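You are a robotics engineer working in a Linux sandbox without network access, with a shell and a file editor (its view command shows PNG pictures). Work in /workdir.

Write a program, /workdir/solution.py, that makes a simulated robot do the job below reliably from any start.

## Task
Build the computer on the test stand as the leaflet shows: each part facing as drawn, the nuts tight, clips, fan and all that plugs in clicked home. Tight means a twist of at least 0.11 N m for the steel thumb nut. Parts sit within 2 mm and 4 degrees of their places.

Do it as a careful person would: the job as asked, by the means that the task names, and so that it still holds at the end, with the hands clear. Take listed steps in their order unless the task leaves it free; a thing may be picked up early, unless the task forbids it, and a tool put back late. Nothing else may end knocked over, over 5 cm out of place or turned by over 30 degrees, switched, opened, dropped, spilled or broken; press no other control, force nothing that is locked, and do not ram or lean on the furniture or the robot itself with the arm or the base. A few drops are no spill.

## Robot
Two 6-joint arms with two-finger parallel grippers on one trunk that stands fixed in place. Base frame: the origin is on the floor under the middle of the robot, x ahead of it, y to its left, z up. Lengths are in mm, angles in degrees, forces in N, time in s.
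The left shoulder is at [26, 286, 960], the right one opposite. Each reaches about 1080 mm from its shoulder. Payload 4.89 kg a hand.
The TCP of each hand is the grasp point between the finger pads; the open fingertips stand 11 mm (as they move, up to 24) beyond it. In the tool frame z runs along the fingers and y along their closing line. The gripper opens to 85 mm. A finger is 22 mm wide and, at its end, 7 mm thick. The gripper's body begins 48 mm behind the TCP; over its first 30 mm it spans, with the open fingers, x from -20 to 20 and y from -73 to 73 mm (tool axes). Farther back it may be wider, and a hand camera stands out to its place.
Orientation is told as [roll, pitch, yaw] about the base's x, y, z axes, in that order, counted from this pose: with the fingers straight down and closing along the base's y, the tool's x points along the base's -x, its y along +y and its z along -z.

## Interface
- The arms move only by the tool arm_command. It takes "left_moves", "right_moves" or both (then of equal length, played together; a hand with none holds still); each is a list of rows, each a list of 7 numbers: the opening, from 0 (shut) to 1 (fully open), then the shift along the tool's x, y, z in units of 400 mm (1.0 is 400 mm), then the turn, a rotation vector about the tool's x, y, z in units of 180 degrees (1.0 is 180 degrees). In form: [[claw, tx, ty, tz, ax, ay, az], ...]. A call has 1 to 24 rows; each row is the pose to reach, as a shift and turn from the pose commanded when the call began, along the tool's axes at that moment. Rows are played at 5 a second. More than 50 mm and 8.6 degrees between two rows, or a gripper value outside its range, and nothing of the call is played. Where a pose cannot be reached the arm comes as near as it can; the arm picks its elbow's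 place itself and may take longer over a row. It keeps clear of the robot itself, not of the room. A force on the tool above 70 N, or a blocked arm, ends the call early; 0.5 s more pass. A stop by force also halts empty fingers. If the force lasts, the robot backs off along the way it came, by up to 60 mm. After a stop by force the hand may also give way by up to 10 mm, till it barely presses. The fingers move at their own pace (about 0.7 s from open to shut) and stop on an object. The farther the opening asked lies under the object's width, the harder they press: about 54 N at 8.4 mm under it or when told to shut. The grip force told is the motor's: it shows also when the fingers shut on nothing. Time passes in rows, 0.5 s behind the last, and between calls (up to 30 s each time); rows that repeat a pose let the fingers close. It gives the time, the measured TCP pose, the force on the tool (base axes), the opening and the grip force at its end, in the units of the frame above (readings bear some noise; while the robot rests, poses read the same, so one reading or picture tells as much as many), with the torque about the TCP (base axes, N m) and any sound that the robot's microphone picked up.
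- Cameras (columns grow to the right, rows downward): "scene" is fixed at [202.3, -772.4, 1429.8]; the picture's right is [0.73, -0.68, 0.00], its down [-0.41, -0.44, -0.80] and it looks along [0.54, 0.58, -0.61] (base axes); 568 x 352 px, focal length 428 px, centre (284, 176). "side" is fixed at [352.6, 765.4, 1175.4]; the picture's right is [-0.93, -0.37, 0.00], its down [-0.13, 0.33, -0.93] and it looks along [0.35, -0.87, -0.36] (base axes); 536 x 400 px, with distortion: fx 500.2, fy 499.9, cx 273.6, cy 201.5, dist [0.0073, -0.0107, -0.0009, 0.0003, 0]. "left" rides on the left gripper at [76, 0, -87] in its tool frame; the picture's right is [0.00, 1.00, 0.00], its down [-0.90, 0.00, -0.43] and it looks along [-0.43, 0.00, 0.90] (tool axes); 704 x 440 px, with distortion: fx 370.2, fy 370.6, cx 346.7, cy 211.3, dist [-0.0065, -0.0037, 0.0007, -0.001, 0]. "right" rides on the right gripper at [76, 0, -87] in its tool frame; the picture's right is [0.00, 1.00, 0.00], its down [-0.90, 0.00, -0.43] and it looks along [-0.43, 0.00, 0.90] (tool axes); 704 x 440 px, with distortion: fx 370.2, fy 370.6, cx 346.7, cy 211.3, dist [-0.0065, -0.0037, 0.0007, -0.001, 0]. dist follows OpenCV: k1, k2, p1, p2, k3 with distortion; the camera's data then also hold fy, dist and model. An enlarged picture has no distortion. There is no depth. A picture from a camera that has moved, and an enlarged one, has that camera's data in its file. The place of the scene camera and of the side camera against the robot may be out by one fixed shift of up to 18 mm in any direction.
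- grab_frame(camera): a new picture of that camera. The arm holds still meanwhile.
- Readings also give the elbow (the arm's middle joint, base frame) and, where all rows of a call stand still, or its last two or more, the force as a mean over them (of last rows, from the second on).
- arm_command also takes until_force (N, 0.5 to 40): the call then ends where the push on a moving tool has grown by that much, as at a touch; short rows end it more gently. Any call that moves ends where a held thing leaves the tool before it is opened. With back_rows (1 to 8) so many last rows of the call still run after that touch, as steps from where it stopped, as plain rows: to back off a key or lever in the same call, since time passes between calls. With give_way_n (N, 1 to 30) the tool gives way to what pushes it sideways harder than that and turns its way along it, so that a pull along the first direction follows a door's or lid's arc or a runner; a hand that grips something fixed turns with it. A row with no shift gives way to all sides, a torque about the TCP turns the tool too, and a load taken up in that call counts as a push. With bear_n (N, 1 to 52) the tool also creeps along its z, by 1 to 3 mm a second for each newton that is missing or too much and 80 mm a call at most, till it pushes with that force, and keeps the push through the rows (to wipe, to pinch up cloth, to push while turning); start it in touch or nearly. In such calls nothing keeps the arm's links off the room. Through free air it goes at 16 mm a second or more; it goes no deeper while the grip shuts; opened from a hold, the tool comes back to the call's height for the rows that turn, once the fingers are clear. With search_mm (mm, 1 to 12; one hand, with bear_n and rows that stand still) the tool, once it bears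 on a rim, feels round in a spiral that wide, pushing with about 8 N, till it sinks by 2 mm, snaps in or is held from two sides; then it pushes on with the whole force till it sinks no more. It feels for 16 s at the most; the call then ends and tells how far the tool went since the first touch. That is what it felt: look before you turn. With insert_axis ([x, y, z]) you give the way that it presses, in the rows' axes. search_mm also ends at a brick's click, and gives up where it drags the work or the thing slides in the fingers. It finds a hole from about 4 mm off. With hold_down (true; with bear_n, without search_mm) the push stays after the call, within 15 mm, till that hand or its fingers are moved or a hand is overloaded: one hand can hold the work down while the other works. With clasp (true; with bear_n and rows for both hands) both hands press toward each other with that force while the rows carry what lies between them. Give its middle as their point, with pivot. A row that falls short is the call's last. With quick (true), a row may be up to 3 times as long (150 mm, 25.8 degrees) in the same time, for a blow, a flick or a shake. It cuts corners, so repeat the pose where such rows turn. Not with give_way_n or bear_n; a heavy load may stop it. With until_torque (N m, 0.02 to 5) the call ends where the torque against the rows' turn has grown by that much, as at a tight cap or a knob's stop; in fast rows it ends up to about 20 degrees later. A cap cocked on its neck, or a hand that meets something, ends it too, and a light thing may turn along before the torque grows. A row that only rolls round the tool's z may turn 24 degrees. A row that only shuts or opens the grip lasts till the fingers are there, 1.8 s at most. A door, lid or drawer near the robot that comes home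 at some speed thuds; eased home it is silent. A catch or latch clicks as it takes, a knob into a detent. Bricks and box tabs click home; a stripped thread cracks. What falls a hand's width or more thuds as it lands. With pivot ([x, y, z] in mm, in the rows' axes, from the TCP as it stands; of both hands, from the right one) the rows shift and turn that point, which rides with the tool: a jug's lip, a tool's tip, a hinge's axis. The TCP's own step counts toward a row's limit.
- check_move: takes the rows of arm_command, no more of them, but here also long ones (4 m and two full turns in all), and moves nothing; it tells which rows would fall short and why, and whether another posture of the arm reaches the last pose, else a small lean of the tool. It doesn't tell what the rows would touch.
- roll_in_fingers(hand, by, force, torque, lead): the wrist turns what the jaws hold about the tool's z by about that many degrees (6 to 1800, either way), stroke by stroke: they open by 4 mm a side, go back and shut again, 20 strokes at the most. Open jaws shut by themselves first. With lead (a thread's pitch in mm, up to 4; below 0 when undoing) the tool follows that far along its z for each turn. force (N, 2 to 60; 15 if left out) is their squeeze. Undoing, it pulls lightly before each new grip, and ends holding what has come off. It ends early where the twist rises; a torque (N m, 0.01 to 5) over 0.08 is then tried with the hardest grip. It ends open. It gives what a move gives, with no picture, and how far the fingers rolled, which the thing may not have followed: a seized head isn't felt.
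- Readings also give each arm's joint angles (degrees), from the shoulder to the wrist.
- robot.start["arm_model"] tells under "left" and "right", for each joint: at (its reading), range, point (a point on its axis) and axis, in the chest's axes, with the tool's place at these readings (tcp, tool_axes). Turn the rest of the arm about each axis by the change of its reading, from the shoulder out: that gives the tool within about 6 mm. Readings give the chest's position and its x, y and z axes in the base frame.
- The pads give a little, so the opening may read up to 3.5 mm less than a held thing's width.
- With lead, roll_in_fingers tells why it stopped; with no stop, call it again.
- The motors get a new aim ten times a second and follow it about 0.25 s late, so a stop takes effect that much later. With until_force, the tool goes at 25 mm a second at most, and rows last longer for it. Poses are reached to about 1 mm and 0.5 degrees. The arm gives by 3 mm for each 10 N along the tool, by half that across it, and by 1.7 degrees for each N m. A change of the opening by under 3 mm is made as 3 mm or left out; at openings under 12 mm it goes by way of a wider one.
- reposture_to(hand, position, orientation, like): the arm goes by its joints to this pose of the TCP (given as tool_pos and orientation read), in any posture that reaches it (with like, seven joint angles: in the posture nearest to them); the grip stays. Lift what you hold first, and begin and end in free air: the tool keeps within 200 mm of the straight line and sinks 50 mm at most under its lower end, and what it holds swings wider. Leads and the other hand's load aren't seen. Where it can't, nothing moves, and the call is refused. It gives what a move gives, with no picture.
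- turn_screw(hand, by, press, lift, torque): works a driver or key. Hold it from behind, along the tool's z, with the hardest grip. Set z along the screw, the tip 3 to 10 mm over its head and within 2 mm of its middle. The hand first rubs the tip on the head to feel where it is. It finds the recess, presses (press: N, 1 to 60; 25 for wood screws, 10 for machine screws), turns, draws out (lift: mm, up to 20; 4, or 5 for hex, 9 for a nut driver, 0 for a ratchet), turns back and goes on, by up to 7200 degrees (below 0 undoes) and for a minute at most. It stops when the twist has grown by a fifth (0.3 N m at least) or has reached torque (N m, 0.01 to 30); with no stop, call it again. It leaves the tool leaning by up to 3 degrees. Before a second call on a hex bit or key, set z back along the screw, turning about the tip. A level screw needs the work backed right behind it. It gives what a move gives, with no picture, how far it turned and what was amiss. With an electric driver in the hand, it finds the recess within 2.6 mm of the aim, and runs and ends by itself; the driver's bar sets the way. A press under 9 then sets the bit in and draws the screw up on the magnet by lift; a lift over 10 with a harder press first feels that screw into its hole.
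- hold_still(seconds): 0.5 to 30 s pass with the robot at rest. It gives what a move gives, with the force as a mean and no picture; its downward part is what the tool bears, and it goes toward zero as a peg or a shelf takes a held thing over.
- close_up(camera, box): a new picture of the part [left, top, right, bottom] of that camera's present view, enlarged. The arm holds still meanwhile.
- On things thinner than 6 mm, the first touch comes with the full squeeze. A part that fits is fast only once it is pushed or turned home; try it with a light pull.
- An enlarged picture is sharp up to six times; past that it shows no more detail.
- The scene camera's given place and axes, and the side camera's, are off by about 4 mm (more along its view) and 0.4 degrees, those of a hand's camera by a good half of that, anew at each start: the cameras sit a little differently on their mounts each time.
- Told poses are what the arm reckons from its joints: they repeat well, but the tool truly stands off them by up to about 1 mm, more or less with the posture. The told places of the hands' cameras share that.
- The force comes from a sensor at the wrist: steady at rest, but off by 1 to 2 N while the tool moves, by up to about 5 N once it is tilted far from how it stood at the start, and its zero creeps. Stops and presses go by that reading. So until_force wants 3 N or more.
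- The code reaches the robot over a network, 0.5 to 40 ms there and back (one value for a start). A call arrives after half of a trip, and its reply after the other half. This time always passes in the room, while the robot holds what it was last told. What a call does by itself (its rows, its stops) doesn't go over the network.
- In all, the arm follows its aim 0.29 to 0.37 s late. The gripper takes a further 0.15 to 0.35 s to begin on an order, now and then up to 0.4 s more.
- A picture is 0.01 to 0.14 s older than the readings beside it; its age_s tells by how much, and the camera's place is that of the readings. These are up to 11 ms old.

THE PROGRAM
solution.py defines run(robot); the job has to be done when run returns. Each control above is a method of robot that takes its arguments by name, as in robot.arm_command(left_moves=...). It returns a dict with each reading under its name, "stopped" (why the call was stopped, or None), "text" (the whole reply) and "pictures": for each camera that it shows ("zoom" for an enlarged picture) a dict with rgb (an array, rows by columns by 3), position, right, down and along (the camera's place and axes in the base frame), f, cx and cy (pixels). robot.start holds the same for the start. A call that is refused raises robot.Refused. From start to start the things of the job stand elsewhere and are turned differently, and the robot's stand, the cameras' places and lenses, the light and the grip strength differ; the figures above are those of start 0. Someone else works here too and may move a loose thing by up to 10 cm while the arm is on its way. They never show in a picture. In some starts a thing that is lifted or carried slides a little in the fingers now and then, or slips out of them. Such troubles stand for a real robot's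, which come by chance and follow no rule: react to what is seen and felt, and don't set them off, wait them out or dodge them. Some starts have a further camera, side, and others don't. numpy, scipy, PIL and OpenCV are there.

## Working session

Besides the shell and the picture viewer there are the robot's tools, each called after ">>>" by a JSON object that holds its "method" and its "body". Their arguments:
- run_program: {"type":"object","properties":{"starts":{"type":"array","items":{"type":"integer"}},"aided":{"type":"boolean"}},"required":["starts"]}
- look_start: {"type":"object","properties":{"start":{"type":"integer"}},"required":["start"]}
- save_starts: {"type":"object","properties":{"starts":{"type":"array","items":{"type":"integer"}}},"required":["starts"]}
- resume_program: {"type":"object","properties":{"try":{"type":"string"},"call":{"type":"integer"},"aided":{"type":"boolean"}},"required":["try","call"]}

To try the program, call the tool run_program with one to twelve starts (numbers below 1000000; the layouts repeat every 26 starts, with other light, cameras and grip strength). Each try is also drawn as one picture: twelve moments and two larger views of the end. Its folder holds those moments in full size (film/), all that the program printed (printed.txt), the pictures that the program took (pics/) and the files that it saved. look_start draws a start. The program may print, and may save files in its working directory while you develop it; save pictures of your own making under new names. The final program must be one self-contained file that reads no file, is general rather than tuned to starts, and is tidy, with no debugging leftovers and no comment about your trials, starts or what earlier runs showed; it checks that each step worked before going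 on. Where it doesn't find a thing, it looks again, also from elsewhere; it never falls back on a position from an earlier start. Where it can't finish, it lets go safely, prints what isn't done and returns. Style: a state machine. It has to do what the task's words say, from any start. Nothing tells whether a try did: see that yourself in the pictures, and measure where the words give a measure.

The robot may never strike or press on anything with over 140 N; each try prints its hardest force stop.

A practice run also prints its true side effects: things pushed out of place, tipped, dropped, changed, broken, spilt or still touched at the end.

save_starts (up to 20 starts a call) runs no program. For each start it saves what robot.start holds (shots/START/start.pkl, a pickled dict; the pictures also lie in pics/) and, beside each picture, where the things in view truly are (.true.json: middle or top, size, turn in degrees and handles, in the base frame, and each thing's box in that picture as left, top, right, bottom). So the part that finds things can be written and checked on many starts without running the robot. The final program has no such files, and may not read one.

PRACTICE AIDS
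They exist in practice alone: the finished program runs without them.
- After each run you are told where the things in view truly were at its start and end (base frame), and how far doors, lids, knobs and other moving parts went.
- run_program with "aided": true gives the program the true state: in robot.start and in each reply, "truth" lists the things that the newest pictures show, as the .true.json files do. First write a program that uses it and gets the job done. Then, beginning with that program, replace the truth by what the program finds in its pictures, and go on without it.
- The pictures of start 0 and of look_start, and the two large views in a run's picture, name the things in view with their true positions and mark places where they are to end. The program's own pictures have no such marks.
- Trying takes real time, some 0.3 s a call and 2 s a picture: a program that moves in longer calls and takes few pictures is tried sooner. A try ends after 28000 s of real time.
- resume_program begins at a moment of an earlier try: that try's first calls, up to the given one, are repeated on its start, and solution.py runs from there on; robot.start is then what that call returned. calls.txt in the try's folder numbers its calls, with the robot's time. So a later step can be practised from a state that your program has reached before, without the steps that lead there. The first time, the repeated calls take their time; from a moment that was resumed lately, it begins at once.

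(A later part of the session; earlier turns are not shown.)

>>> {"method": "run_program", "body": {"starts": [14,15,16,17,18,19,20,21,22,23,24,25], "aided": true}}

```text
start 14: the program ran to its end; ended at 131 s after 81 calls; force stops 0; side effects: none; picture: runs/014_start14/film.png
truly, at the start (base frame, mm): mainboard middle [885.0, 155.0, 769.0], turned -90.0 degrees; processor middle [684.0, 13.0, 756.0], turned -7.0 degrees; finned cooler middle [694.0, -106.0, 758.0], turned -91.0 degrees; steel thumb nut middle [622.0, -14.0, 745.0], turned 162.0 degrees; steel thumb nut middle [763.0, -115.0, 751.0], turned -158.0 degrees; steel thumb nut middle [635.0, 311.0, 745.0], turned -169.0 degrees; steel thumb nut middle [749.0, 2.0, 745.0], turned -127.0 degrees; storage stick middle [685.0, -226.0, 745.0], turned 91.0 degrees; cooler clip middle [763.0, 223.0, 746.0], turned 75.0 degrees; cooler clip middle [715.0, 298.0, 746.0], turned -59.0 degrees; cooler fan middle [688.0, -322.0, 747.0], turned 94.0 degrees; desktop memory module middle [890.0, -453.0, 764.0], turned -90.0 degrees; desktop memory module middle [890.0, -491.0, 764.0], turned -90.0 degrees; power module middle [777.0, -182.0, 751.0], turned 100.0 degrees; network card middle [670.0, -429.0, 744.0], turned 38.0 degrees; graphics card middle [917.0, -242.0, 754.0], turned -80.0 degrees
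truly, at the end (base frame, mm): mainboard middle [885.0, 155.0, 769.0], turned -90.0 degrees; processor middle [684.0, 13.0, 756.0], turned -7.0 degrees; finned cooler middle [694.0, -106.0, 758.0], turned -91.0 degrees; steel thumb nut middle [622.0, -14.0, 745.0], turned 162.0 degrees; steel thumb nut middle [763.0, -115.0, 751.0], turned -158.0 degrees; steel thumb nut middle [635.0, 311.0, 745.0], turned -169.0 degrees; steel thumb nut middle [749.0, 2.0, 745.0], turned -127.0 degrees; storage stick middle [685.0, -226.0, 745.0], turned 91.0 degrees; cooler clip middle [763.0, 223.0, 746.0], turned 75.0 degrees; cooler clip middle [715.0, 298.0, 746.0], turned -59.0 degrees; cooler fan middle [688.0, -322.0, 747.0], turned 94.0 degrees; desktop memory module middle [890.0, -453.0, 764.0], turned -90.0 degrees; desktop memory module middle [890.0, -491.0, 764.0], turned -90.0 degrees; power module middle [777.0, -182.0, 751.0], turned 100.0 degrees; network card middle [670.0, -429.0, 744.0], turned 38.0 degrees; graphics card middle [917.0, -242.0, 754.0], turned -80.0 degrees
left [ 433.  286. 1202.] True
right [ 434. -286. 1202.] True
left over [] 36 91.12490582466125 1.403433141

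start 15: the program ran to its end; ended at 136 s after 81 calls; force stops 0; side effects: none; picture: runs/014_start15/film.png
truly, at the start (base frame, mm): mainboard middle [844.0, 227.0, 769.0], turned 78.0 degrees; processor middle [738.0, 50.0, 756.0], turned 19.0 degrees; finned cooler middle [682.0, -290.0, 758.0], turned -97.0 degrees; steel thumb nut middle [674.0, -36.0, 745.0], turned 137.0 degrees; steel thumb nut middle [681.0, 52.0, 745.0], turned 106.0 degrees; steel thumb nut middle [918.0, -39.0, 751.0], turned -135.0 degrees; steel thumb nut middle [887.0, -198.0, 751.0], turned 145.0 degrees; storage stick middle [674.0, -448.0, 745.0], turned -78.0 degrees; cooler clip middle [629.0, 212.0, 746.0], turned -54.0 degrees; cooler clip middle [644.0, 161.0, 746.0], turned 28.0 degrees; cooler fan middle [680.0, -176.0, 747.0], turned -145.0 degrees; desktop memory module middle [890.0, -453.0, 764.0], turned -90.0 degrees; desktop memory module middle [890.0, -491.0, 764.0], turned -90.0 degrees; power module middle [1069.0, -469.0, 745.0], turned 124.0 degrees; network card middle [844.0, -273.0, 754.0], turned -156.0 degrees; graphics card middle [793.0, -114.0, 754.0], turned -125.0 degrees
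truly, at the end (base frame, mm): mainboard middle [844.0, 227.0, 769.0], turned 78.0 degrees; processor middle [738.0, 50.0, 756.0], turned 19.0 degrees; finned cooler middle [682.0, -290.0, 758.0], turned -97.0 degrees; steel thumb nut middle [674.0, -36.0, 745.0], turned 137.0 degrees; steel thumb nut middle [681.0, 52.0, 745.0], turned 106.0 degrees; steel thumb nut middle [918.0, -39.0, 751.0], turned -135.0 degrees; steel thumb nut middle [887.0, -198.0, 751.0], turned 145.0 degrees; storage stick middle [674.0, -448.0, 745.0], turned -78.0 degrees; cooler clip middle [629.0, 212.0, 746.0], turned -54.0 degrees; cooler clip middle [644.0, 161.0, 746.0], turned 28.0 degrees; cooler fan middle [680.0, -176.0, 747.0], turned -145.0 degrees; desktop memory module middle [890.0, -453.0, 764.0], turned -90.0 degrees; desktop memory module middle [890.0, -491.0, 764.0], turned -90.0 degrees; power module middle [1069.0, -469.0, 745.0], turned 124.0 degrees; network card middle [844.0, -273.0, 754.0], turned -156.0 degrees; graphics card middle [793.0, -114.0, 754.0], turned -125.0 degrees
left [ 434.  286. 1202.] True
right [ 434. -286. 1202.] True
left over [] 36 91.4716124534607 1.452376461

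start 16: the program ran to its end; ended at 137 s after 81 calls; force stops 0; side effects: none; picture: runs/014_start16/film.png
truly, at the start (base frame, mm): mainboard middle [951.0, 278.0, 767.0], turned 17.0 degrees; processor middle [671.0, 12.0, 756.0], turned -9.0 degrees; finned cooler middle [686.0, -103.0, 758.0], turned -92.0 degrees; steel thumb nut middle [728.0, 31.0, 745.0], turned 22.0 degrees; steel thumb nut middle [755.0, 228.0, 757.0], turned 71.0 degrees; steel thumb nut middle [644.0, 191.0, 745.0], turned -41.0 degrees; steel thumb nut middle [699.0, -206.0, 755.0], turned 32.0 degrees; storage stick middle [687.0, -202.0, 745.0], turned 29.0 degrees; cooler clip middle [716.0, 289.0, 746.0], turned -156.0 degrees; cooler clip middle [894.0, 58.0, 746.0], turned 32.0 degrees; cooler fan middle [678.0, -460.0, 747.0], turned 101.0 degrees; desktop memory module middle [890.0, -453.0, 764.0], turned -90.0 degrees; desktop memory module middle [890.0, -491.0, 764.0], turned -90.0 degrees; power module middle [897.0, -555.0, 745.0], turned -152.0 degrees; network card middle [834.0, -21.0, 750.0], turned -63.0 degrees; graphics card middle [656.0, -335.0, 748.0], turned -120.0 degrees
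truly, at the end (base frame, mm): mainboard middle [951.0, 278.0, 767.0], turned 17.0 degrees; processor middle [671.0, 12.0, 756.0], turned -9.0 degrees; finned cooler middle [686.0, -103.0, 758.0], turned -92.0 degrees; steel thumb nut middle [728.0, 31.0, 745.0], turned 22.0 degrees; steel thumb nut middle [755.0, 228.0, 757.0], turned 71.0 degrees; steel thumb nut middle [644.0, 191.0, 745.0], turned -41.0 degrees; steel thumb nut middle [699.0, -206.0, 755.0], turned 32.0 degrees; storage stick middle [687.0, -202.0, 745.0], turned 29.0 degrees; cooler clip middle [716.0, 289.0, 746.0], turned -156.0 degrees; cooler clip middle [894.0, 58.0, 746.0], turned 32.0 degrees; cooler fan middle [678.0, -460.0, 747.0], turned 101.0 degrees; desktop memory module middle [890.0, -453.0, 764.0], turned -90.0 degrees; desktop memory module middle [890.0, -491.0, 764.0], turned -90.0 degrees; power module middle [897.0, -555.0, 745.0], turned -152.0 degrees; network card middle [834.0, -21.0, 750.0], turned -63.0 degrees; graphics card middle [656.0, -335.0, 748.0], turned -120.0 degrees
left [ 433.  286. 1202.] True
right [ 433. -286. 1202.] True
left over [] 36 95.09185981750488 1.418171595

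start 17: the program ran to its end; ended at 135 s after 81 calls; force stops 0; side effects: none; picture: runs/014_start17/film.png
truly, at the start (base frame, mm): mainboard middle [885.0, 282.0, 765.0], turned 168.0 degrees; processor middle [721.0, 2.0, 756.0], turned -24.0 degrees; finned cooler middle [684.0, -162.0, 758.0], turned -85.0 degrees; steel thumb nut middle [719.0, 309.0, 745.0], turned -13.0 degrees; steel thumb nut middle [839.0, -59.0, 751.0], turned 104.0 degrees; steel thumb nut middle [806.0, 38.0, 745.0], turned -172.0 degrees; steel thumb nut middle [638.0, 39.0, 745.0], turned 97.0 degrees; storage stick middle [675.0, -411.0, 745.0], turned -162.0 degrees; cooler clip middle [666.0, 303.0, 746.0], turned 9.0 degrees; cooler clip middle [619.0, 133.0, 746.0], turned 98.0 degrees; cooler fan middle [670.0, -274.0, 747.0], turned 16.0 degrees; desktop memory module middle [890.0, -453.0, 764.0], turned -90.0 degrees; desktop memory module middle [890.0, -491.0, 764.0], turned -90.0 degrees; power module middle [894.0, -541.0, 745.0], turned 14.0 degrees; network card middle [894.0, -85.0, 750.0], turned -84.0 degrees; graphics card middle [941.0, -352.0, 777.0], turned -90.0 degrees
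truly, at the end (base frame, mm): mainboard middle [885.0, 282.0, 765.0], turned 168.0 degrees; processor middle [721.0, 2.0, 756.0], turned -24.0 degrees; finned cooler middle [684.0, -162.0, 758.0], turned -85.0 degrees; steel thumb nut middle [719.0, 309.0, 745.0], turned -13.0 degrees; steel thumb nut middle [839.0, -59.0, 751.0], turned 104.0 degrees; steel thumb nut middle [806.0, 38.0, 745.0], turned -172.0 degrees; steel thumb nut middle [638.0, 39.0, 745.0], turned 97.0 degrees; storage stick middle [675.0, -411.0, 745.0], turned -162.0 degrees; cooler clip middle [666.0, 303.0, 746.0], turned 9.0 degrees; cooler clip middle [619.0, 133.0, 746.0], turned 98.0 degrees; cooler fan middle [670.0, -274.0, 747.0], turned 16.0 degrees; desktop memory module middle [890.0, -453.0, 764.0], turned -90.0 degrees; desktop memory module middle [890.0, -491.0, 764.0], turned -90.0 degrees; power module middle [894.0, -541.0, 745.0], turned 14.0 degrees; network card middle [894.0, -85.0, 750.0], turned -84.0 degrees; graphics card middle [941.0, -352.0, 777.0], turned -90.0 degrees
left [ 434.  286. 1202.] True
right [ 434. -286. 1202.] True
left over [] 36 91.21893191337585 1.423123807

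start 18: the program ran to its end; ended at 136 s after 81 calls; force stops 0; side effects: none; picture: runs/014_start18/film.png
truly, at the start (base frame, mm): mainboard middle [908.0, 215.0, 769.0], turned -174.0 degrees; processor middle [706.0, 9.0, 756.0], turned -4.0 degrees; finned cooler middle [690.0, -100.0, 758.0], turned -86.0 degrees; steel thumb nut middle [736.0, 283.0, 745.0], turned 123.0 degrees; steel thumb nut middle [794.0, -43.0, 751.0], turned -5.0 degrees; steel thumb nut middle [621.0, -127.0, 745.0], turned -109.0 degrees; steel thumb nut middle [872.0, 27.0, 745.0], turned 51.0 degrees; storage stick middle [677.0, -479.0, 745.0], turned -112.0 degrees; cooler clip middle [632.0, 104.0, 746.0], turned -138.0 degrees; cooler clip middle [638.0, 5.0, 746.0], turned -29.0 degrees; cooler fan middle [668.0, -349.0, 747.0], turned 99.0 degrees; desktop memory module middle [890.0, -453.0, 764.0], turned -90.0 degrees; desktop memory module middle [890.0, -491.0, 764.0], turned -90.0 degrees; power module middle [674.0, -254.0, 745.0], turned 82.0 degrees; network card middle [892.0, -253.0, 747.0], turned 162.0 degrees; graphics card middle [881.0, -111.0, 754.0], turned 129.0 degrees
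truly, at the end (base frame, mm): mainboard middle [908.0, 215.0, 769.0], turned -174.0 degrees; processor middle [706.0, 9.0, 756.0], turned -4.0 degrees; finned cooler middle [690.0, -100.0, 758.0], turned -86.0 degrees; steel thumb nut middle [736.0, 283.0, 745.0], turned 123.0 degrees; steel thumb nut middle [794.0, -43.0, 751.0], turned -5.0 degrees; steel thumb nut middle [621.0, -127.0, 745.0], turned -109.0 degrees; steel thumb nut middle [872.0, 27.0, 745.0], turned 51.0 degrees; storage stick middle [677.0, -479.0, 745.0], turned -112.0 degrees; cooler clip middle [632.0, 104.0, 746.0], turned -138.0 degrees; cooler clip middle [638.0, 5.0, 746.0], turned -29.0 degrees; cooler fan middle [668.0, -349.0, 747.0], turned 99.0 degrees; desktop memory module middle [890.0, -453.0, 764.0], turned -90.0 degrees; desktop memory module middle [890.0, -491.0, 764.0], turned -90.0 degrees; power module middle [674.0, -254.0, 745.0], turned 82.0 degrees; network card middle [892.0, -253.0, 747.0], turned 162.0 degrees; graphics card middle [881.0, -111.0, 754.0], turned 129.0 degrees
left [ 433.  286. 1202.] True
right [ 433. -286. 1202.] True
left over [] 36 90.1770532131195 1.437735287

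start 19: the program ran to its end; ended at 138 s after 81 calls; force stops 0; side effects: none; picture: runs/014_start19/film.png
truly, at the start (base frame, mm): mainboard middle [873.0, 121.0, 769.0], turned -87.0 degrees; processor middle [706.0, 24.0, 756.0], turned 5.0 degrees; finned cooler middle [653.0, -111.0, 758.0], turned 101.0 degrees; steel thumb nut middle [799.0, -115.0, 751.0], turned -49.0 degrees; steel thumb nut middle [651.0, 299.0, 745.0], turned -169.0 degrees; steel thumb nut middle [1001.0, 166.0, 745.0], turned 70.0 degrees; steel thumb nut middle [862.0, -57.0, 751.0], turned 58.0 degrees; storage stick middle [669.0, -273.0, 745.0], turned -172.0 degrees; cooler clip middle [640.0, 37.0, 746.0], turned -86.0 degrees; cooler clip middle [801.0, -59.0, 752.0], turned 142.0 degrees; cooler fan middle [690.0, -215.0, 747.0], turned -96.0 degrees; desktop memory module middle [864.0, -483.0, 764.0], turned -87.0 degrees; desktop memory module middle [866.0, -521.0, 764.0], turned -87.0 degrees; power module middle [834.0, -193.0, 751.0], turned -114.0 degrees; network card middle [742.0, -70.0, 746.0], turned 86.0 degrees; graphics card middle [634.0, -371.0, 748.0], turned -106.0 degrees
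truly, at the end (base frame, mm): mainboard middle [873.0, 121.0, 769.0], turned -87.0 degrees; processor middle [706.0, 24.0, 756.0], turned 5.0 degrees; finned cooler middle [653.0, -111.0, 758.0], turned 101.0 degrees; steel thumb nut middle [799.0, -115.0, 751.0], turned -49.0 degrees; steel thumb nut middle [651.0, 299.0, 745.0], turned -169.0 degrees; steel thumb nut middle [1001.0, 166.0, 745.0], turned 70.0 degrees; steel thumb nut middle [862.0, -57.0, 751.0], turned 58.0 degrees; storage stick middle [669.0, -273.0, 745.0], turned -172.0 degrees; cooler clip middle [640.0, 37.0, 746.0], turned -86.0 degrees; cooler clip middle [801.0, -59.0, 752.0], turned 142.0 degrees; cooler fan middle [690.0, -215.0, 747.0], turned -96.0 degrees; desktop memory module middle [864.0, -483.0, 764.0], turned -87.0 degrees; desktop memory module middle [866.0, -521.0, 764.0], turned -87.0 degrees; power module middle [834.0, -193.0, 751.0], turned -114.0 degrees; network card middle [742.0, -70.0, 746.0], turned 86.0 degrees; graphics card middle [634.0, -371.0, 748.0], turned -106.0 degrees
left [ 433.  286. 1202.] True
right [ 434. -286. 1201.] True
left over [] 36 90.20857834815979 1.436123975

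start 20: the program ran to its end; ended at 137 s after 81 calls; force stops 0; side effects: none; picture: runs/014_start20/film.png
truly, at the start (base frame, mm): mainboard middle [885.0, 155.0, 769.0], turned -90.0 degrees; processor middle [657.0, 32.0, 756.0], turned -6.0 degrees; finned cooler middle [670.0, -75.0, 758.0], turned 2.0 degrees; steel thumb nut middle [797.0, -113.0, 751.0], turned -150.0 degrees; steel thumb nut middle [750.0, 116.0, 757.0], turned 84.0 degrees; steel thumb nut middle [857.0, 308.0, 745.0], turned -27.0 degrees; steel thumb nut middle [718.0, 102.0, 757.0], turned -152.0 degrees; storage stick middle [674.0, -409.0, 745.0], turned 88.0 degrees; cooler clip middle [838.0, 15.0, 750.0], turned 134.0 degrees; cooler clip middle [740.0, 294.0, 746.0], turned -170.0 degrees; cooler fan middle [695.0, -198.0, 747.0], turned 13.0 degrees; desktop memory module middle [890.0, -453.0, 764.0], turned -90.0 degrees; desktop memory module middle [890.0, -491.0, 764.0], turned -90.0 degrees; power module middle [934.0, -76.0, 751.0], turned -69.0 degrees; network card middle [893.0, -167.0, 750.0], turned -133.0 degrees; graphics card middle [1097.0, -455.0, 748.0], turned -132.0 degrees
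truly, at the end (base frame, mm): mainboard middle [885.0, 155.0, 769.0], turned -90.0 degrees; processor middle [657.0, 32.0, 756.0], turned -6.0 degrees; finned cooler middle [670.0, -75.0, 758.0], turned 2.0 degrees; steel thumb nut middle [797.0, -113.0, 751.0], turned -150.0 degrees; steel thumb nut middle [750.0, 116.0, 757.0], turned 84.0 degrees; steel thumb nut middle [857.0, 308.0, 745.0], turned -27.0 degrees; steel thumb nut middle [718.0, 102.0, 757.0], turned -152.0 degrees; storage stick middle [674.0, -409.0, 745.0], turned 88.0 degrees; cooler clip middle [838.0, 15.0, 750.0], turned 134.0 degrees; cooler clip middle [740.0, 294.0, 746.0], turned -170.0 degrees; cooler fan middle [695.0, -198.0, 747.0], turned 13.0 degrees; desktop memory module middle [890.0, -453.0, 764.0], turned -90.0 degrees; desktop memory module middle [890.0, -491.0, 764.0], turned -90.0 degrees; power module middle [934.0, -76.0, 751.0], turned -69.0 degrees; network card middle [893.0, -167.0, 750.0], turned -133.0 degrees; graphics card middle [1097.0, -455.0, 748.0], turned -132.0 degrees
left [ 433.  286. 1202.] True
right [ 434. -286. 1202.] True
left over [] 36 89.79273557662964 1.46423407

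start 21: the program ran to its end; ended at 136 s after 81 calls; force stops 0; side effects: none; picture: runs/014_start21/film.png
truly, at the start (base frame, mm): mainboard middle [921.0, 285.0, 768.0], turned -13.0 degrees; processor middle [693.0, 9.0, 756.0], turned 11.0 degrees; finned cooler middle [683.0, -96.0, 758.0], turned -117.0 degrees; steel thumb nut middle [781.0, -97.0, 751.0], turned 82.0 degrees; steel thumb nut middle [670.0, 313.0, 745.0], turned 81.0 degrees; steel thumb nut middle [761.0, 45.0, 745.0], turned -147.0 degrees; steel thumb nut middle [714.0, 281.0, 745.0], turned -162.0 degrees; storage stick middle [697.0, -431.0, 745.0], turned -112.0 degrees; cooler clip middle [631.0, 96.0, 746.0], turned 8.0 degrees; cooler clip middle [625.0, 29.0, 746.0], turned 140.0 degrees; cooler fan middle [683.0, -279.0, 747.0], turned 127.0 degrees; desktop memory module middle [890.0, -453.0, 764.0], turned -90.0 degrees; desktop memory module middle [890.0, -491.0, 764.0], turned -90.0 degrees; power module middle [768.0, -253.0, 748.0], turned -90.0 degrees; network card middle [893.0, -212.0, 750.0], turned -16.0 degrees; graphics card middle [882.0, -103.0, 754.0], turned 99.0 degrees
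truly, at the end (base frame, mm): mainboard middle [921.0, 285.0, 768.0], turned -13.0 degrees; processor middle [693.0, 9.0, 756.0], turned 11.0 degrees; finned cooler middle [683.0, -96.0, 758.0], turned -117.0 degrees; steel thumb nut middle [781.0, -97.0, 751.0], turned 82.0 degrees; steel thumb nut middle [670.0, 313.0, 745.0], turned 81.0 degrees; steel thumb nut middle [761.0, 45.0, 745.0], turned -147.0 degrees; steel thumb nut middle [714.0, 281.0, 745.0], turned -162.0 degrees; storage stick middle [697.0, -431.0, 745.0], turned -112.0 degrees; cooler clip middle [631.0, 96.0, 746.0], turned 8.0 degrees; cooler clip middle [625.0, 29.0, 746.0], turned 140.0 degrees; cooler fan middle [683.0, -279.0, 747.0], turned 127.0 degrees; desktop memory module middle [890.0, -453.0, 764.0], turned -90.0 degrees; desktop memory module middle [890.0, -491.0, 764.0], turned -90.0 degrees; power module middle [768.0, -253.0, 748.0], turned -90.0 degrees; network card middle [893.0, -212.0, 750.0], turned -16.0 degrees; graphics card middle [882.0, -103.0, 754.0], turned 99.0 degrees
left [ 433.  286. 1202.] True
right [ 433. -286. 1202.] True
left over [] 36 91.49373531341553 1.434725161

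start 22: the program ran to its end; ended at 138 s after 81 calls; force stops 0; side effects: none; picture: runs/014_start22/film.png
truly, at the start (base frame, mm): mainboard middle [976.0, 295.0, 768.0], turned 3.0 degrees; processor middle [673.0, 5.0, 756.0], turned -19.0 degrees; finned cooler middle [702.0, -102.0, 758.0], turned -105.0 degrees; steel thumb nut middle [635.0, 133.0, 745.0], turned -105.0 degrees; steel thumb nut middle [748.0, 181.0, 757.0], turned 55.0 degrees; steel thumb nut middle [766.0, 290.0, 745.0], turned -14.0 degrees; steel thumb nut middle [880.0, -77.0, 751.0], turned -94.0 degrees; storage stick middle [685.0, -359.0, 745.0], turned -83.0 degrees; cooler clip middle [776.0, 46.0, 746.0], turned -118.0 degrees; cooler clip middle [688.0, 301.0, 746.0], turned 166.0 degrees; cooler fan middle [715.0, -217.0, 747.0], turned 1.0 degrees; desktop memory module middle [877.0, -460.0, 764.0], turned -90.0 degrees; desktop memory module middle [877.0, -498.0, 764.0], turned -90.0 degrees; power module middle [989.0, -378.0, 745.0], turned 82.0 degrees; network card middle [783.0, -185.0, 754.0], turned -81.0 degrees; graphics card middle [888.0, -212.0, 754.0], turned 27.0 degrees
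truly, at the end (base frame, mm): mainboard middle [976.0, 295.0, 768.0], turned 3.0 degrees; processor middle [673.0, 5.0, 756.0], turned -19.0 degrees; finned cooler middle [702.0, -102.0, 758.0], turned -105.0 degrees; steel thumb nut middle [635.0, 133.0, 745.0], turned -105.0 degrees; steel thumb nut middle [748.0, 181.0, 757.0], turned 55.0 degrees; steel thumb nut middle [766.0, 290.0, 745.0], turned -14.0 degrees; steel thumb nut middle [880.0, -77.0, 751.0], turned -94.0 degrees; storage stick middle [685.0, -359.0, 745.0], turned -83.0 degrees; cooler clip middle [776.0, 46.0, 746.0], turned -118.0 degrees; cooler clip middle [688.0, 301.0, 746.0], turned 166.0 degrees; cooler fan middle [715.0, -217.0, 747.0], turned 1.0 degrees; desktop memory module middle [877.0, -460.0, 764.0], turned -90.0 degrees; desktop memory module middle [877.0, -498.0, 764.0], turned -90.0 degrees; power module middle [989.0, -378.0, 745.0], turned 82.0 degrees; network card middle [783.0, -185.0, 754.0], turned -81.0 degrees; graphics card middle [888.0, -212.0, 754.0], turned 27.0 degrees
left [ 433.  286. 1202.] True
right [ 434. -286. 1202.] True
left over [] 36 91.88974833488464 1.530652367

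start 23: the program ran to its end; ended at 137 s after 81 calls; force stops 0; side effects: none; picture: runs/014_start23/film.png
truly, at the start (base frame, mm): mainboard middle [906.0, 260.0, 768.0], turned -68.0 degrees; processor middle [711.0, 23.0, 756.0], turned -1.0 degrees; finned cooler middle [695.0, -106.0, 758.0], turned -86.0 degrees; steel thumb nut middle [734.0, 150.0, 757.0], turned 115.0 degrees; steel thumb nut middle [872.0, -43.0, 751.0], turned 60.0 degrees; steel thumb nut middle [826.0, -59.0, 751.0], turned -107.0 degrees; steel thumb nut middle [728.0, 325.0, 745.0], turned -67.0 degrees; storage stick middle [677.0, -272.0, 745.0], turned -12.0 degrees; cooler clip middle [663.0, 296.0, 746.0], turned 61.0 degrees; cooler clip middle [864.0, -113.0, 752.0], turned 106.0 degrees; cooler fan middle [654.0, -210.0, 747.0], turned 86.0 degrees; desktop memory module middle [890.0, -453.0, 764.0], turned -90.0 degrees; desktop memory module middle [890.0, -491.0, 764.0], turned -90.0 degrees; power module middle [870.0, -226.0, 751.0], turned 115.0 degrees; network card middle [929.0, -80.0, 750.0], turned -80.0 degrees; graphics card middle [892.0, -622.0, 748.0], turned -134.0 degrees
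truly, at the end (base frame, mm): mainboard middle [906.0, 260.0, 768.0], turned -68.0 degrees; processor middle [711.0, 23.0, 756.0], turned -1.0 degrees; finned cooler middle [695.0, -106.0, 758.0], turned -86.0 degrees; steel thumb nut middle [734.0, 150.0, 757.0], turned 115.0 degrees; steel thumb nut middle [872.0, -43.0, 751.0], turned 60.0 degrees; steel thumb nut middle [826.0, -59.0, 751.0], turned -107.0 degrees; steel thumb nut middle [728.0, 325.0, 745.0], turned -67.0 degrees; storage stick middle [677.0, -272.0, 745.0], turned -12.0 degrees; cooler clip middle [663.0, 296.0, 746.0], turned 61.0 degrees; cooler clip middle [864.0, -113.0, 752.0], turned 106.0 degrees; cooler fan middle [654.0, -210.0, 747.0], turned 86.0 degrees; desktop memory module middle [890.0, -453.0, 764.0], turned -90.0 degrees; desktop memory module middle [890.0, -491.0, 764.0], turned -90.0 degrees; power module middle [870.0, -226.0, 751.0], turned 115.0 degrees; network card middle [929.0, -80.0, 750.0], turned -80.0 degrees; graphics card middle [892.0, -622.0, 748.0], turned -134.0 degrees
left [ 433.  286. 1202.] True
right [ 433. -286. 1202.] True
left over [] 36 91.81946134567261 1.399104204

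start 24: the program ran to its end; ended at 139 s after 81 calls; force stops 0; side effects: none; picture: runs/014_start24/film.png
truly, at the start (base frame, mm): mainboard middle [885.0, 155.0, 769.0], turned -90.0 degrees; processor middle [713.0, 30.0, 756.0], turned -4.0 degrees; finned cooler middle [690.0, -100.0, 758.0], turned -86.0 degrees; steel thumb nut middle [707.0, 288.0, 745.0], turned 83.0 degrees; steel thumb nut middle [621.0, 95.0, 745.0], turned -57.0 degrees; steel thumb nut middle [653.0, 5.0, 745.0], turned 22.0 degrees; steel thumb nut middle [812.0, 301.0, 745.0], turned 133.0 degrees; storage stick middle [669.0, -305.0, 745.0], turned -57.0 degrees; cooler clip middle [632.0, 193.0, 746.0], turned -166.0 degrees; cooler clip middle [810.0, -60.0, 752.0], turned 75.0 degrees; cooler fan middle [696.0, -206.0, 747.0], turned -81.0 degrees; desktop memory module middle [890.0, -453.0, 764.0], turned -90.0 degrees; desktop memory module middle [890.0, -491.0, 764.0], turned -90.0 degrees; power module middle [819.0, -549.0, 745.0], turned -96.0 degrees; network card middle [677.0, -454.0, 744.0], turned -112.0 degrees; graphics card middle [822.0, -173.0, 754.0], turned 162.0 degrees
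truly, at the end (base frame, mm): mainboard middle [885.0, 155.0, 769.0], turned -90.0 degrees; processor middle [713.0, 30.0, 756.0], turned -4.0 degrees; finned cooler middle [690.0, -100.0, 758.0], turned -86.0 degrees; steel thumb nut middle [707.0, 288.0, 745.0], turned 83.0 degrees; steel thumb nut middle [621.0, 95.0, 745.0], turned -57.0 degrees; steel thumb nut middle [653.0, 5.0, 745.0], turned 22.0 degrees; steel thumb nut middle [812.0, 301.0, 745.0], turned 133.0 degrees; storage stick middle [669.0, -305.0, 745.0], turned -57.0 degrees; cooler clip middle [632.0, 193.0, 746.0], turned -166.0 degrees; cooler clip middle [810.0, -60.0, 752.0], turned 75.0 degrees; cooler fan middle [696.0, -206.0, 747.0], turned -81.0 degrees; desktop memory module middle [890.0, -453.0, 764.0], turned -90.0 degrees; desktop memory module middle [890.0, -491.0, 764.0], turned -90.0 degrees; power module middle [819.0, -549.0, 745.0], turned -96.0 degrees; network card middle [677.0, -454.0, 744.0], turned -112.0 degrees; graphics card middle [822.0, -173.0, 754.0], turned 162.0 degrees
left [ 433.  286. 1202.] True
right [ 434. -286. 1201.] True
left over [] 36 94.25557112693787 1.455068713

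start 25: the program ran to its end; ended at 134 s after 81 calls; force stops 0; side effects: none; picture: runs/014_start25/film.png
truly, at the start (base frame, mm): mainboard middle [969.0, 275.0, 770.0], turned -13.0 degrees; processor middle [710.0, 3.0, 756.0], turned 4.0 degrees; finned cooler middle [719.0, -109.0, 758.0], turned 53.0 degrees; steel thumb nut middle [749.0, 295.0, 745.0], turned 33.0 degrees; steel thumb nut middle [646.0, 33.0, 745.0], turned 8.0 degrees; steel thumb nut middle [829.0, 48.0, 745.0], turned 34.0 degrees; steel thumb nut middle [638.0, 242.0, 747.0], turned -114.0 degrees; storage stick middle [699.0, -422.0, 745.0], turned -80.0 degrees; cooler clip middle [698.0, 309.0, 746.0], turned -179.0 degrees; cooler clip middle [637.0, 296.0, 746.0], turned -176.0 degrees; cooler fan middle [678.0, -284.0, 747.0], turned -54.0 degrees; desktop memory module middle [890.0, -453.0, 764.0], turned -90.0 degrees; desktop memory module middle [890.0, -491.0, 764.0], turned -90.0 degrees; power module middle [698.0, -465.0, 752.0], turned -80.0 degrees; network card middle [1076.0, -451.0, 744.0], turned -57.0 degrees; graphics card middle [941.0, -352.0, 777.0], turned -90.0 degrees
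truly, at the end (base frame, mm): mainboard middle [969.0, 275.0, 770.0], turned -13.0 degrees; processor middle [710.0, 3.0, 756.0], turned 4.0 degrees; finned cooler middle [719.0, -109.0, 758.0], turned 53.0 degrees; steel thumb nut middle [749.0, 295.0, 745.0], turned 33.0 degrees; steel thumb nut middle [646.0, 33.0, 745.0], turned 8.0 degrees; steel thumb nut middle [829.0, 48.0, 745.0], turned 34.0 degrees; steel thumb nut middle [638.0, 242.0, 747.0], turned -114.0 degrees; storage stick middle [699.0, -422.0, 745.0], turned -80.0 degrees; cooler clip middle [698.0, 309.0, 746.0], turned -179.0 degrees; cooler clip middle [637.0, 296.0, 746.0], turned -176.0 degrees; cooler fan middle [678.0, -284.0, 747.0], turned -54.0 degrees; desktop memory module middle [890.0, -453.0, 764.0], turned -90.0 degrees; desktop memory module middle [890.0, -491.0, 764.0], turned -90.0 degrees; power module middle [698.0, -465.0, 752.0], turned -80.0 degrees; network card middle [1076.0, -451.0, 744.0], turned -57.0 degrees; graphics card middle [941.0, -352.0, 777.0], turned -90.0 degrees
left [ 433.  286. 1202.] True
right [ 433. -286. 1202.] True
left over [] 36 91.3716824054718 1.474296062
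```

```bash
cd /workdir; tail -qn1 runs/01[34]*/printed.txt | head -30
```

```text
left over [] 36 94.27652430534363 1.435011927
left over [] 36 90.35617160797119 1.387296444
left over [] 36 96.21795225143433 1.394237458
left over [] 36 90.60273885726929 1.443164729
left over [] 36 91.18817973136902 1.520714464
left over [] 36 90.5944709777832 1.422162988
left over [] 36 89.9911880493164 1.422006257
left over [] 36 90.7839822769165 1.468668039
left over [] 36 91.24529337882996 1.478750355
left over [] 36 88.26610922813416 1.412666027
left over [] 36 95.68770623207092 1.482245624
left over [] 36 91.19841599464417 1.404913877
left over [] 36 91.12490582466125 1.403433141
left over [] 36 91.4716124534607 1.452376461
left over [] 36 95.09185981750488 1.418171595
left over [] 36 91.21893191337585 1.423123807
left over [] 36 90.1770532131195 1.437735287
left over [] 36 90.20857834815979 1.436123975
left over [] 36 89.79273557662964 1.46423407
left over [] 36 91.49373531341553 1.434725161
left over [] 36 91.88974833488464 1.530652367
left over [] 36 91.81946134567261 1.399104204
left over [] 36 94.25557112693787 1.455068713
left over [] 36 91.3716824054718 1.474296062
```

```bash
cd /workdir; ls -la . src tools exp; wc -l src/*.py tools/*.py exp/*.py
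```

```text
.:
total 96
drwxr-xr-x 10 agent agent  4096 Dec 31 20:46 .
drwxr-xr-x 22 root  root   4096 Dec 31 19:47 ..
drwxr-xr-x  2 agent agent  4096 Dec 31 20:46 exp
drwxr-xr-x  2 agent agent  4096 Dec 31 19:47 pics
drwxr-xr-x 44 agent agent  4096 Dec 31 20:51 runs
drwxr-xr-x 31 agent agent  4096 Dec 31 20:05 shots
-rw-r--r--  1 agent agent 51920 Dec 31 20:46 solution.py
drwxr-xr-x  2 agent agent  4096 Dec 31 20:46 src
drwxr-xr-x  3 agent agent  4096 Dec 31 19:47 start0
drwxr-xr-x  2 agent agent  4096 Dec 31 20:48 tools
drwxr-xr-x  2 agent agent  4096 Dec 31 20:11 v

exp:
total 12
drwxr-xr-x  2 agent agent 4096 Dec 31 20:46 .
drwxr-xr-x 10 agent agent 4096 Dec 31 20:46 ..
-rw-r--r--  1 agent agent 2593 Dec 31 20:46 survey.py

src:
total 72
drwxr-xr-x  2 agent agent  4096 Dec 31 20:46 .
drwxr-xr-x 10 agent agent  4096 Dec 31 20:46 ..
-rw-r--r--  1 agent agent  3354 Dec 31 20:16 a_geom.py
-rw-r--r--  1 agent agent  3852 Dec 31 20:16 b_kin.py
-rw-r--r--  1 agent agent  6272 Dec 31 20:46 c_solid.py
-rw-r--r--  1 agent agent  9175 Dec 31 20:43 d_models.py
-rw-r--r--  1 agent agent 13334 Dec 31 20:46 e_fit.py
-rw-r--r--  1 agent agent  4798 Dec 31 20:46 f_clear.py
-rw-r--r--  1 agent agent  5228 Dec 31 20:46 g_arm.py
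-rw-r--r--  1 agent agent  3315 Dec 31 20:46 h_travel.py

tools:
total 84
drwxr-xr-x  2 agent agent  4096 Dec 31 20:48 .
drwxr-xr-x 10 agent agent  4096 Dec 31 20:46 ..
-rw-r--r--  1 agent agent  1027 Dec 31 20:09 base0.py
-rw-r--r--  1 agent agent   368 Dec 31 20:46 build.py
-rw-r--r--  1 agent agent  3736 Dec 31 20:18 gather.py
-rw-r--r--  1 agent agent  2472 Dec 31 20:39 groups.py
-rw-r--r--  1 agent agent  1955 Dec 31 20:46 lib.py
-rw-r--r--  1 agent agent   794 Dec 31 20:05 mont.py
-rw-r--r--  1 agent agent  2110 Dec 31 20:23 ortho.py
-rw-r--r--  1 agent agent  6998 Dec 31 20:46 pfit.py
-rw-r--r--  1 agent agent 25700 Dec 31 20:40 pfit_cache.pkl
-rw-r--r--  1 agent agent   532 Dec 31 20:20 show.py
-rw-r--r--  1 agent agent   715 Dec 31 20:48 sv.py
-rw-r--r--  1 agent agent   821 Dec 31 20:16 t_kin.py
  119 src/a_geom.py
   82 src/b_kin.py
  118 src/c_solid.py
  203 src/d_models.py
  253 src/e_fit.py
   82 src/f_clear.py
  108 src/g_arm.py
   70 src/h_travel.py
   20 tools/base0.py
    6 tools/build.py
   68 tools/gather.py
   31 tools/groups.py
   39 tools/lib.py
   15 tools/mont.py
   37 tools/ortho.py
  109 tools/pfit.py
    9 tools/show.py
   12 tools/sv.py
   12 tools/t_kin.py
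   47 exp/survey.py
 1440 total
```

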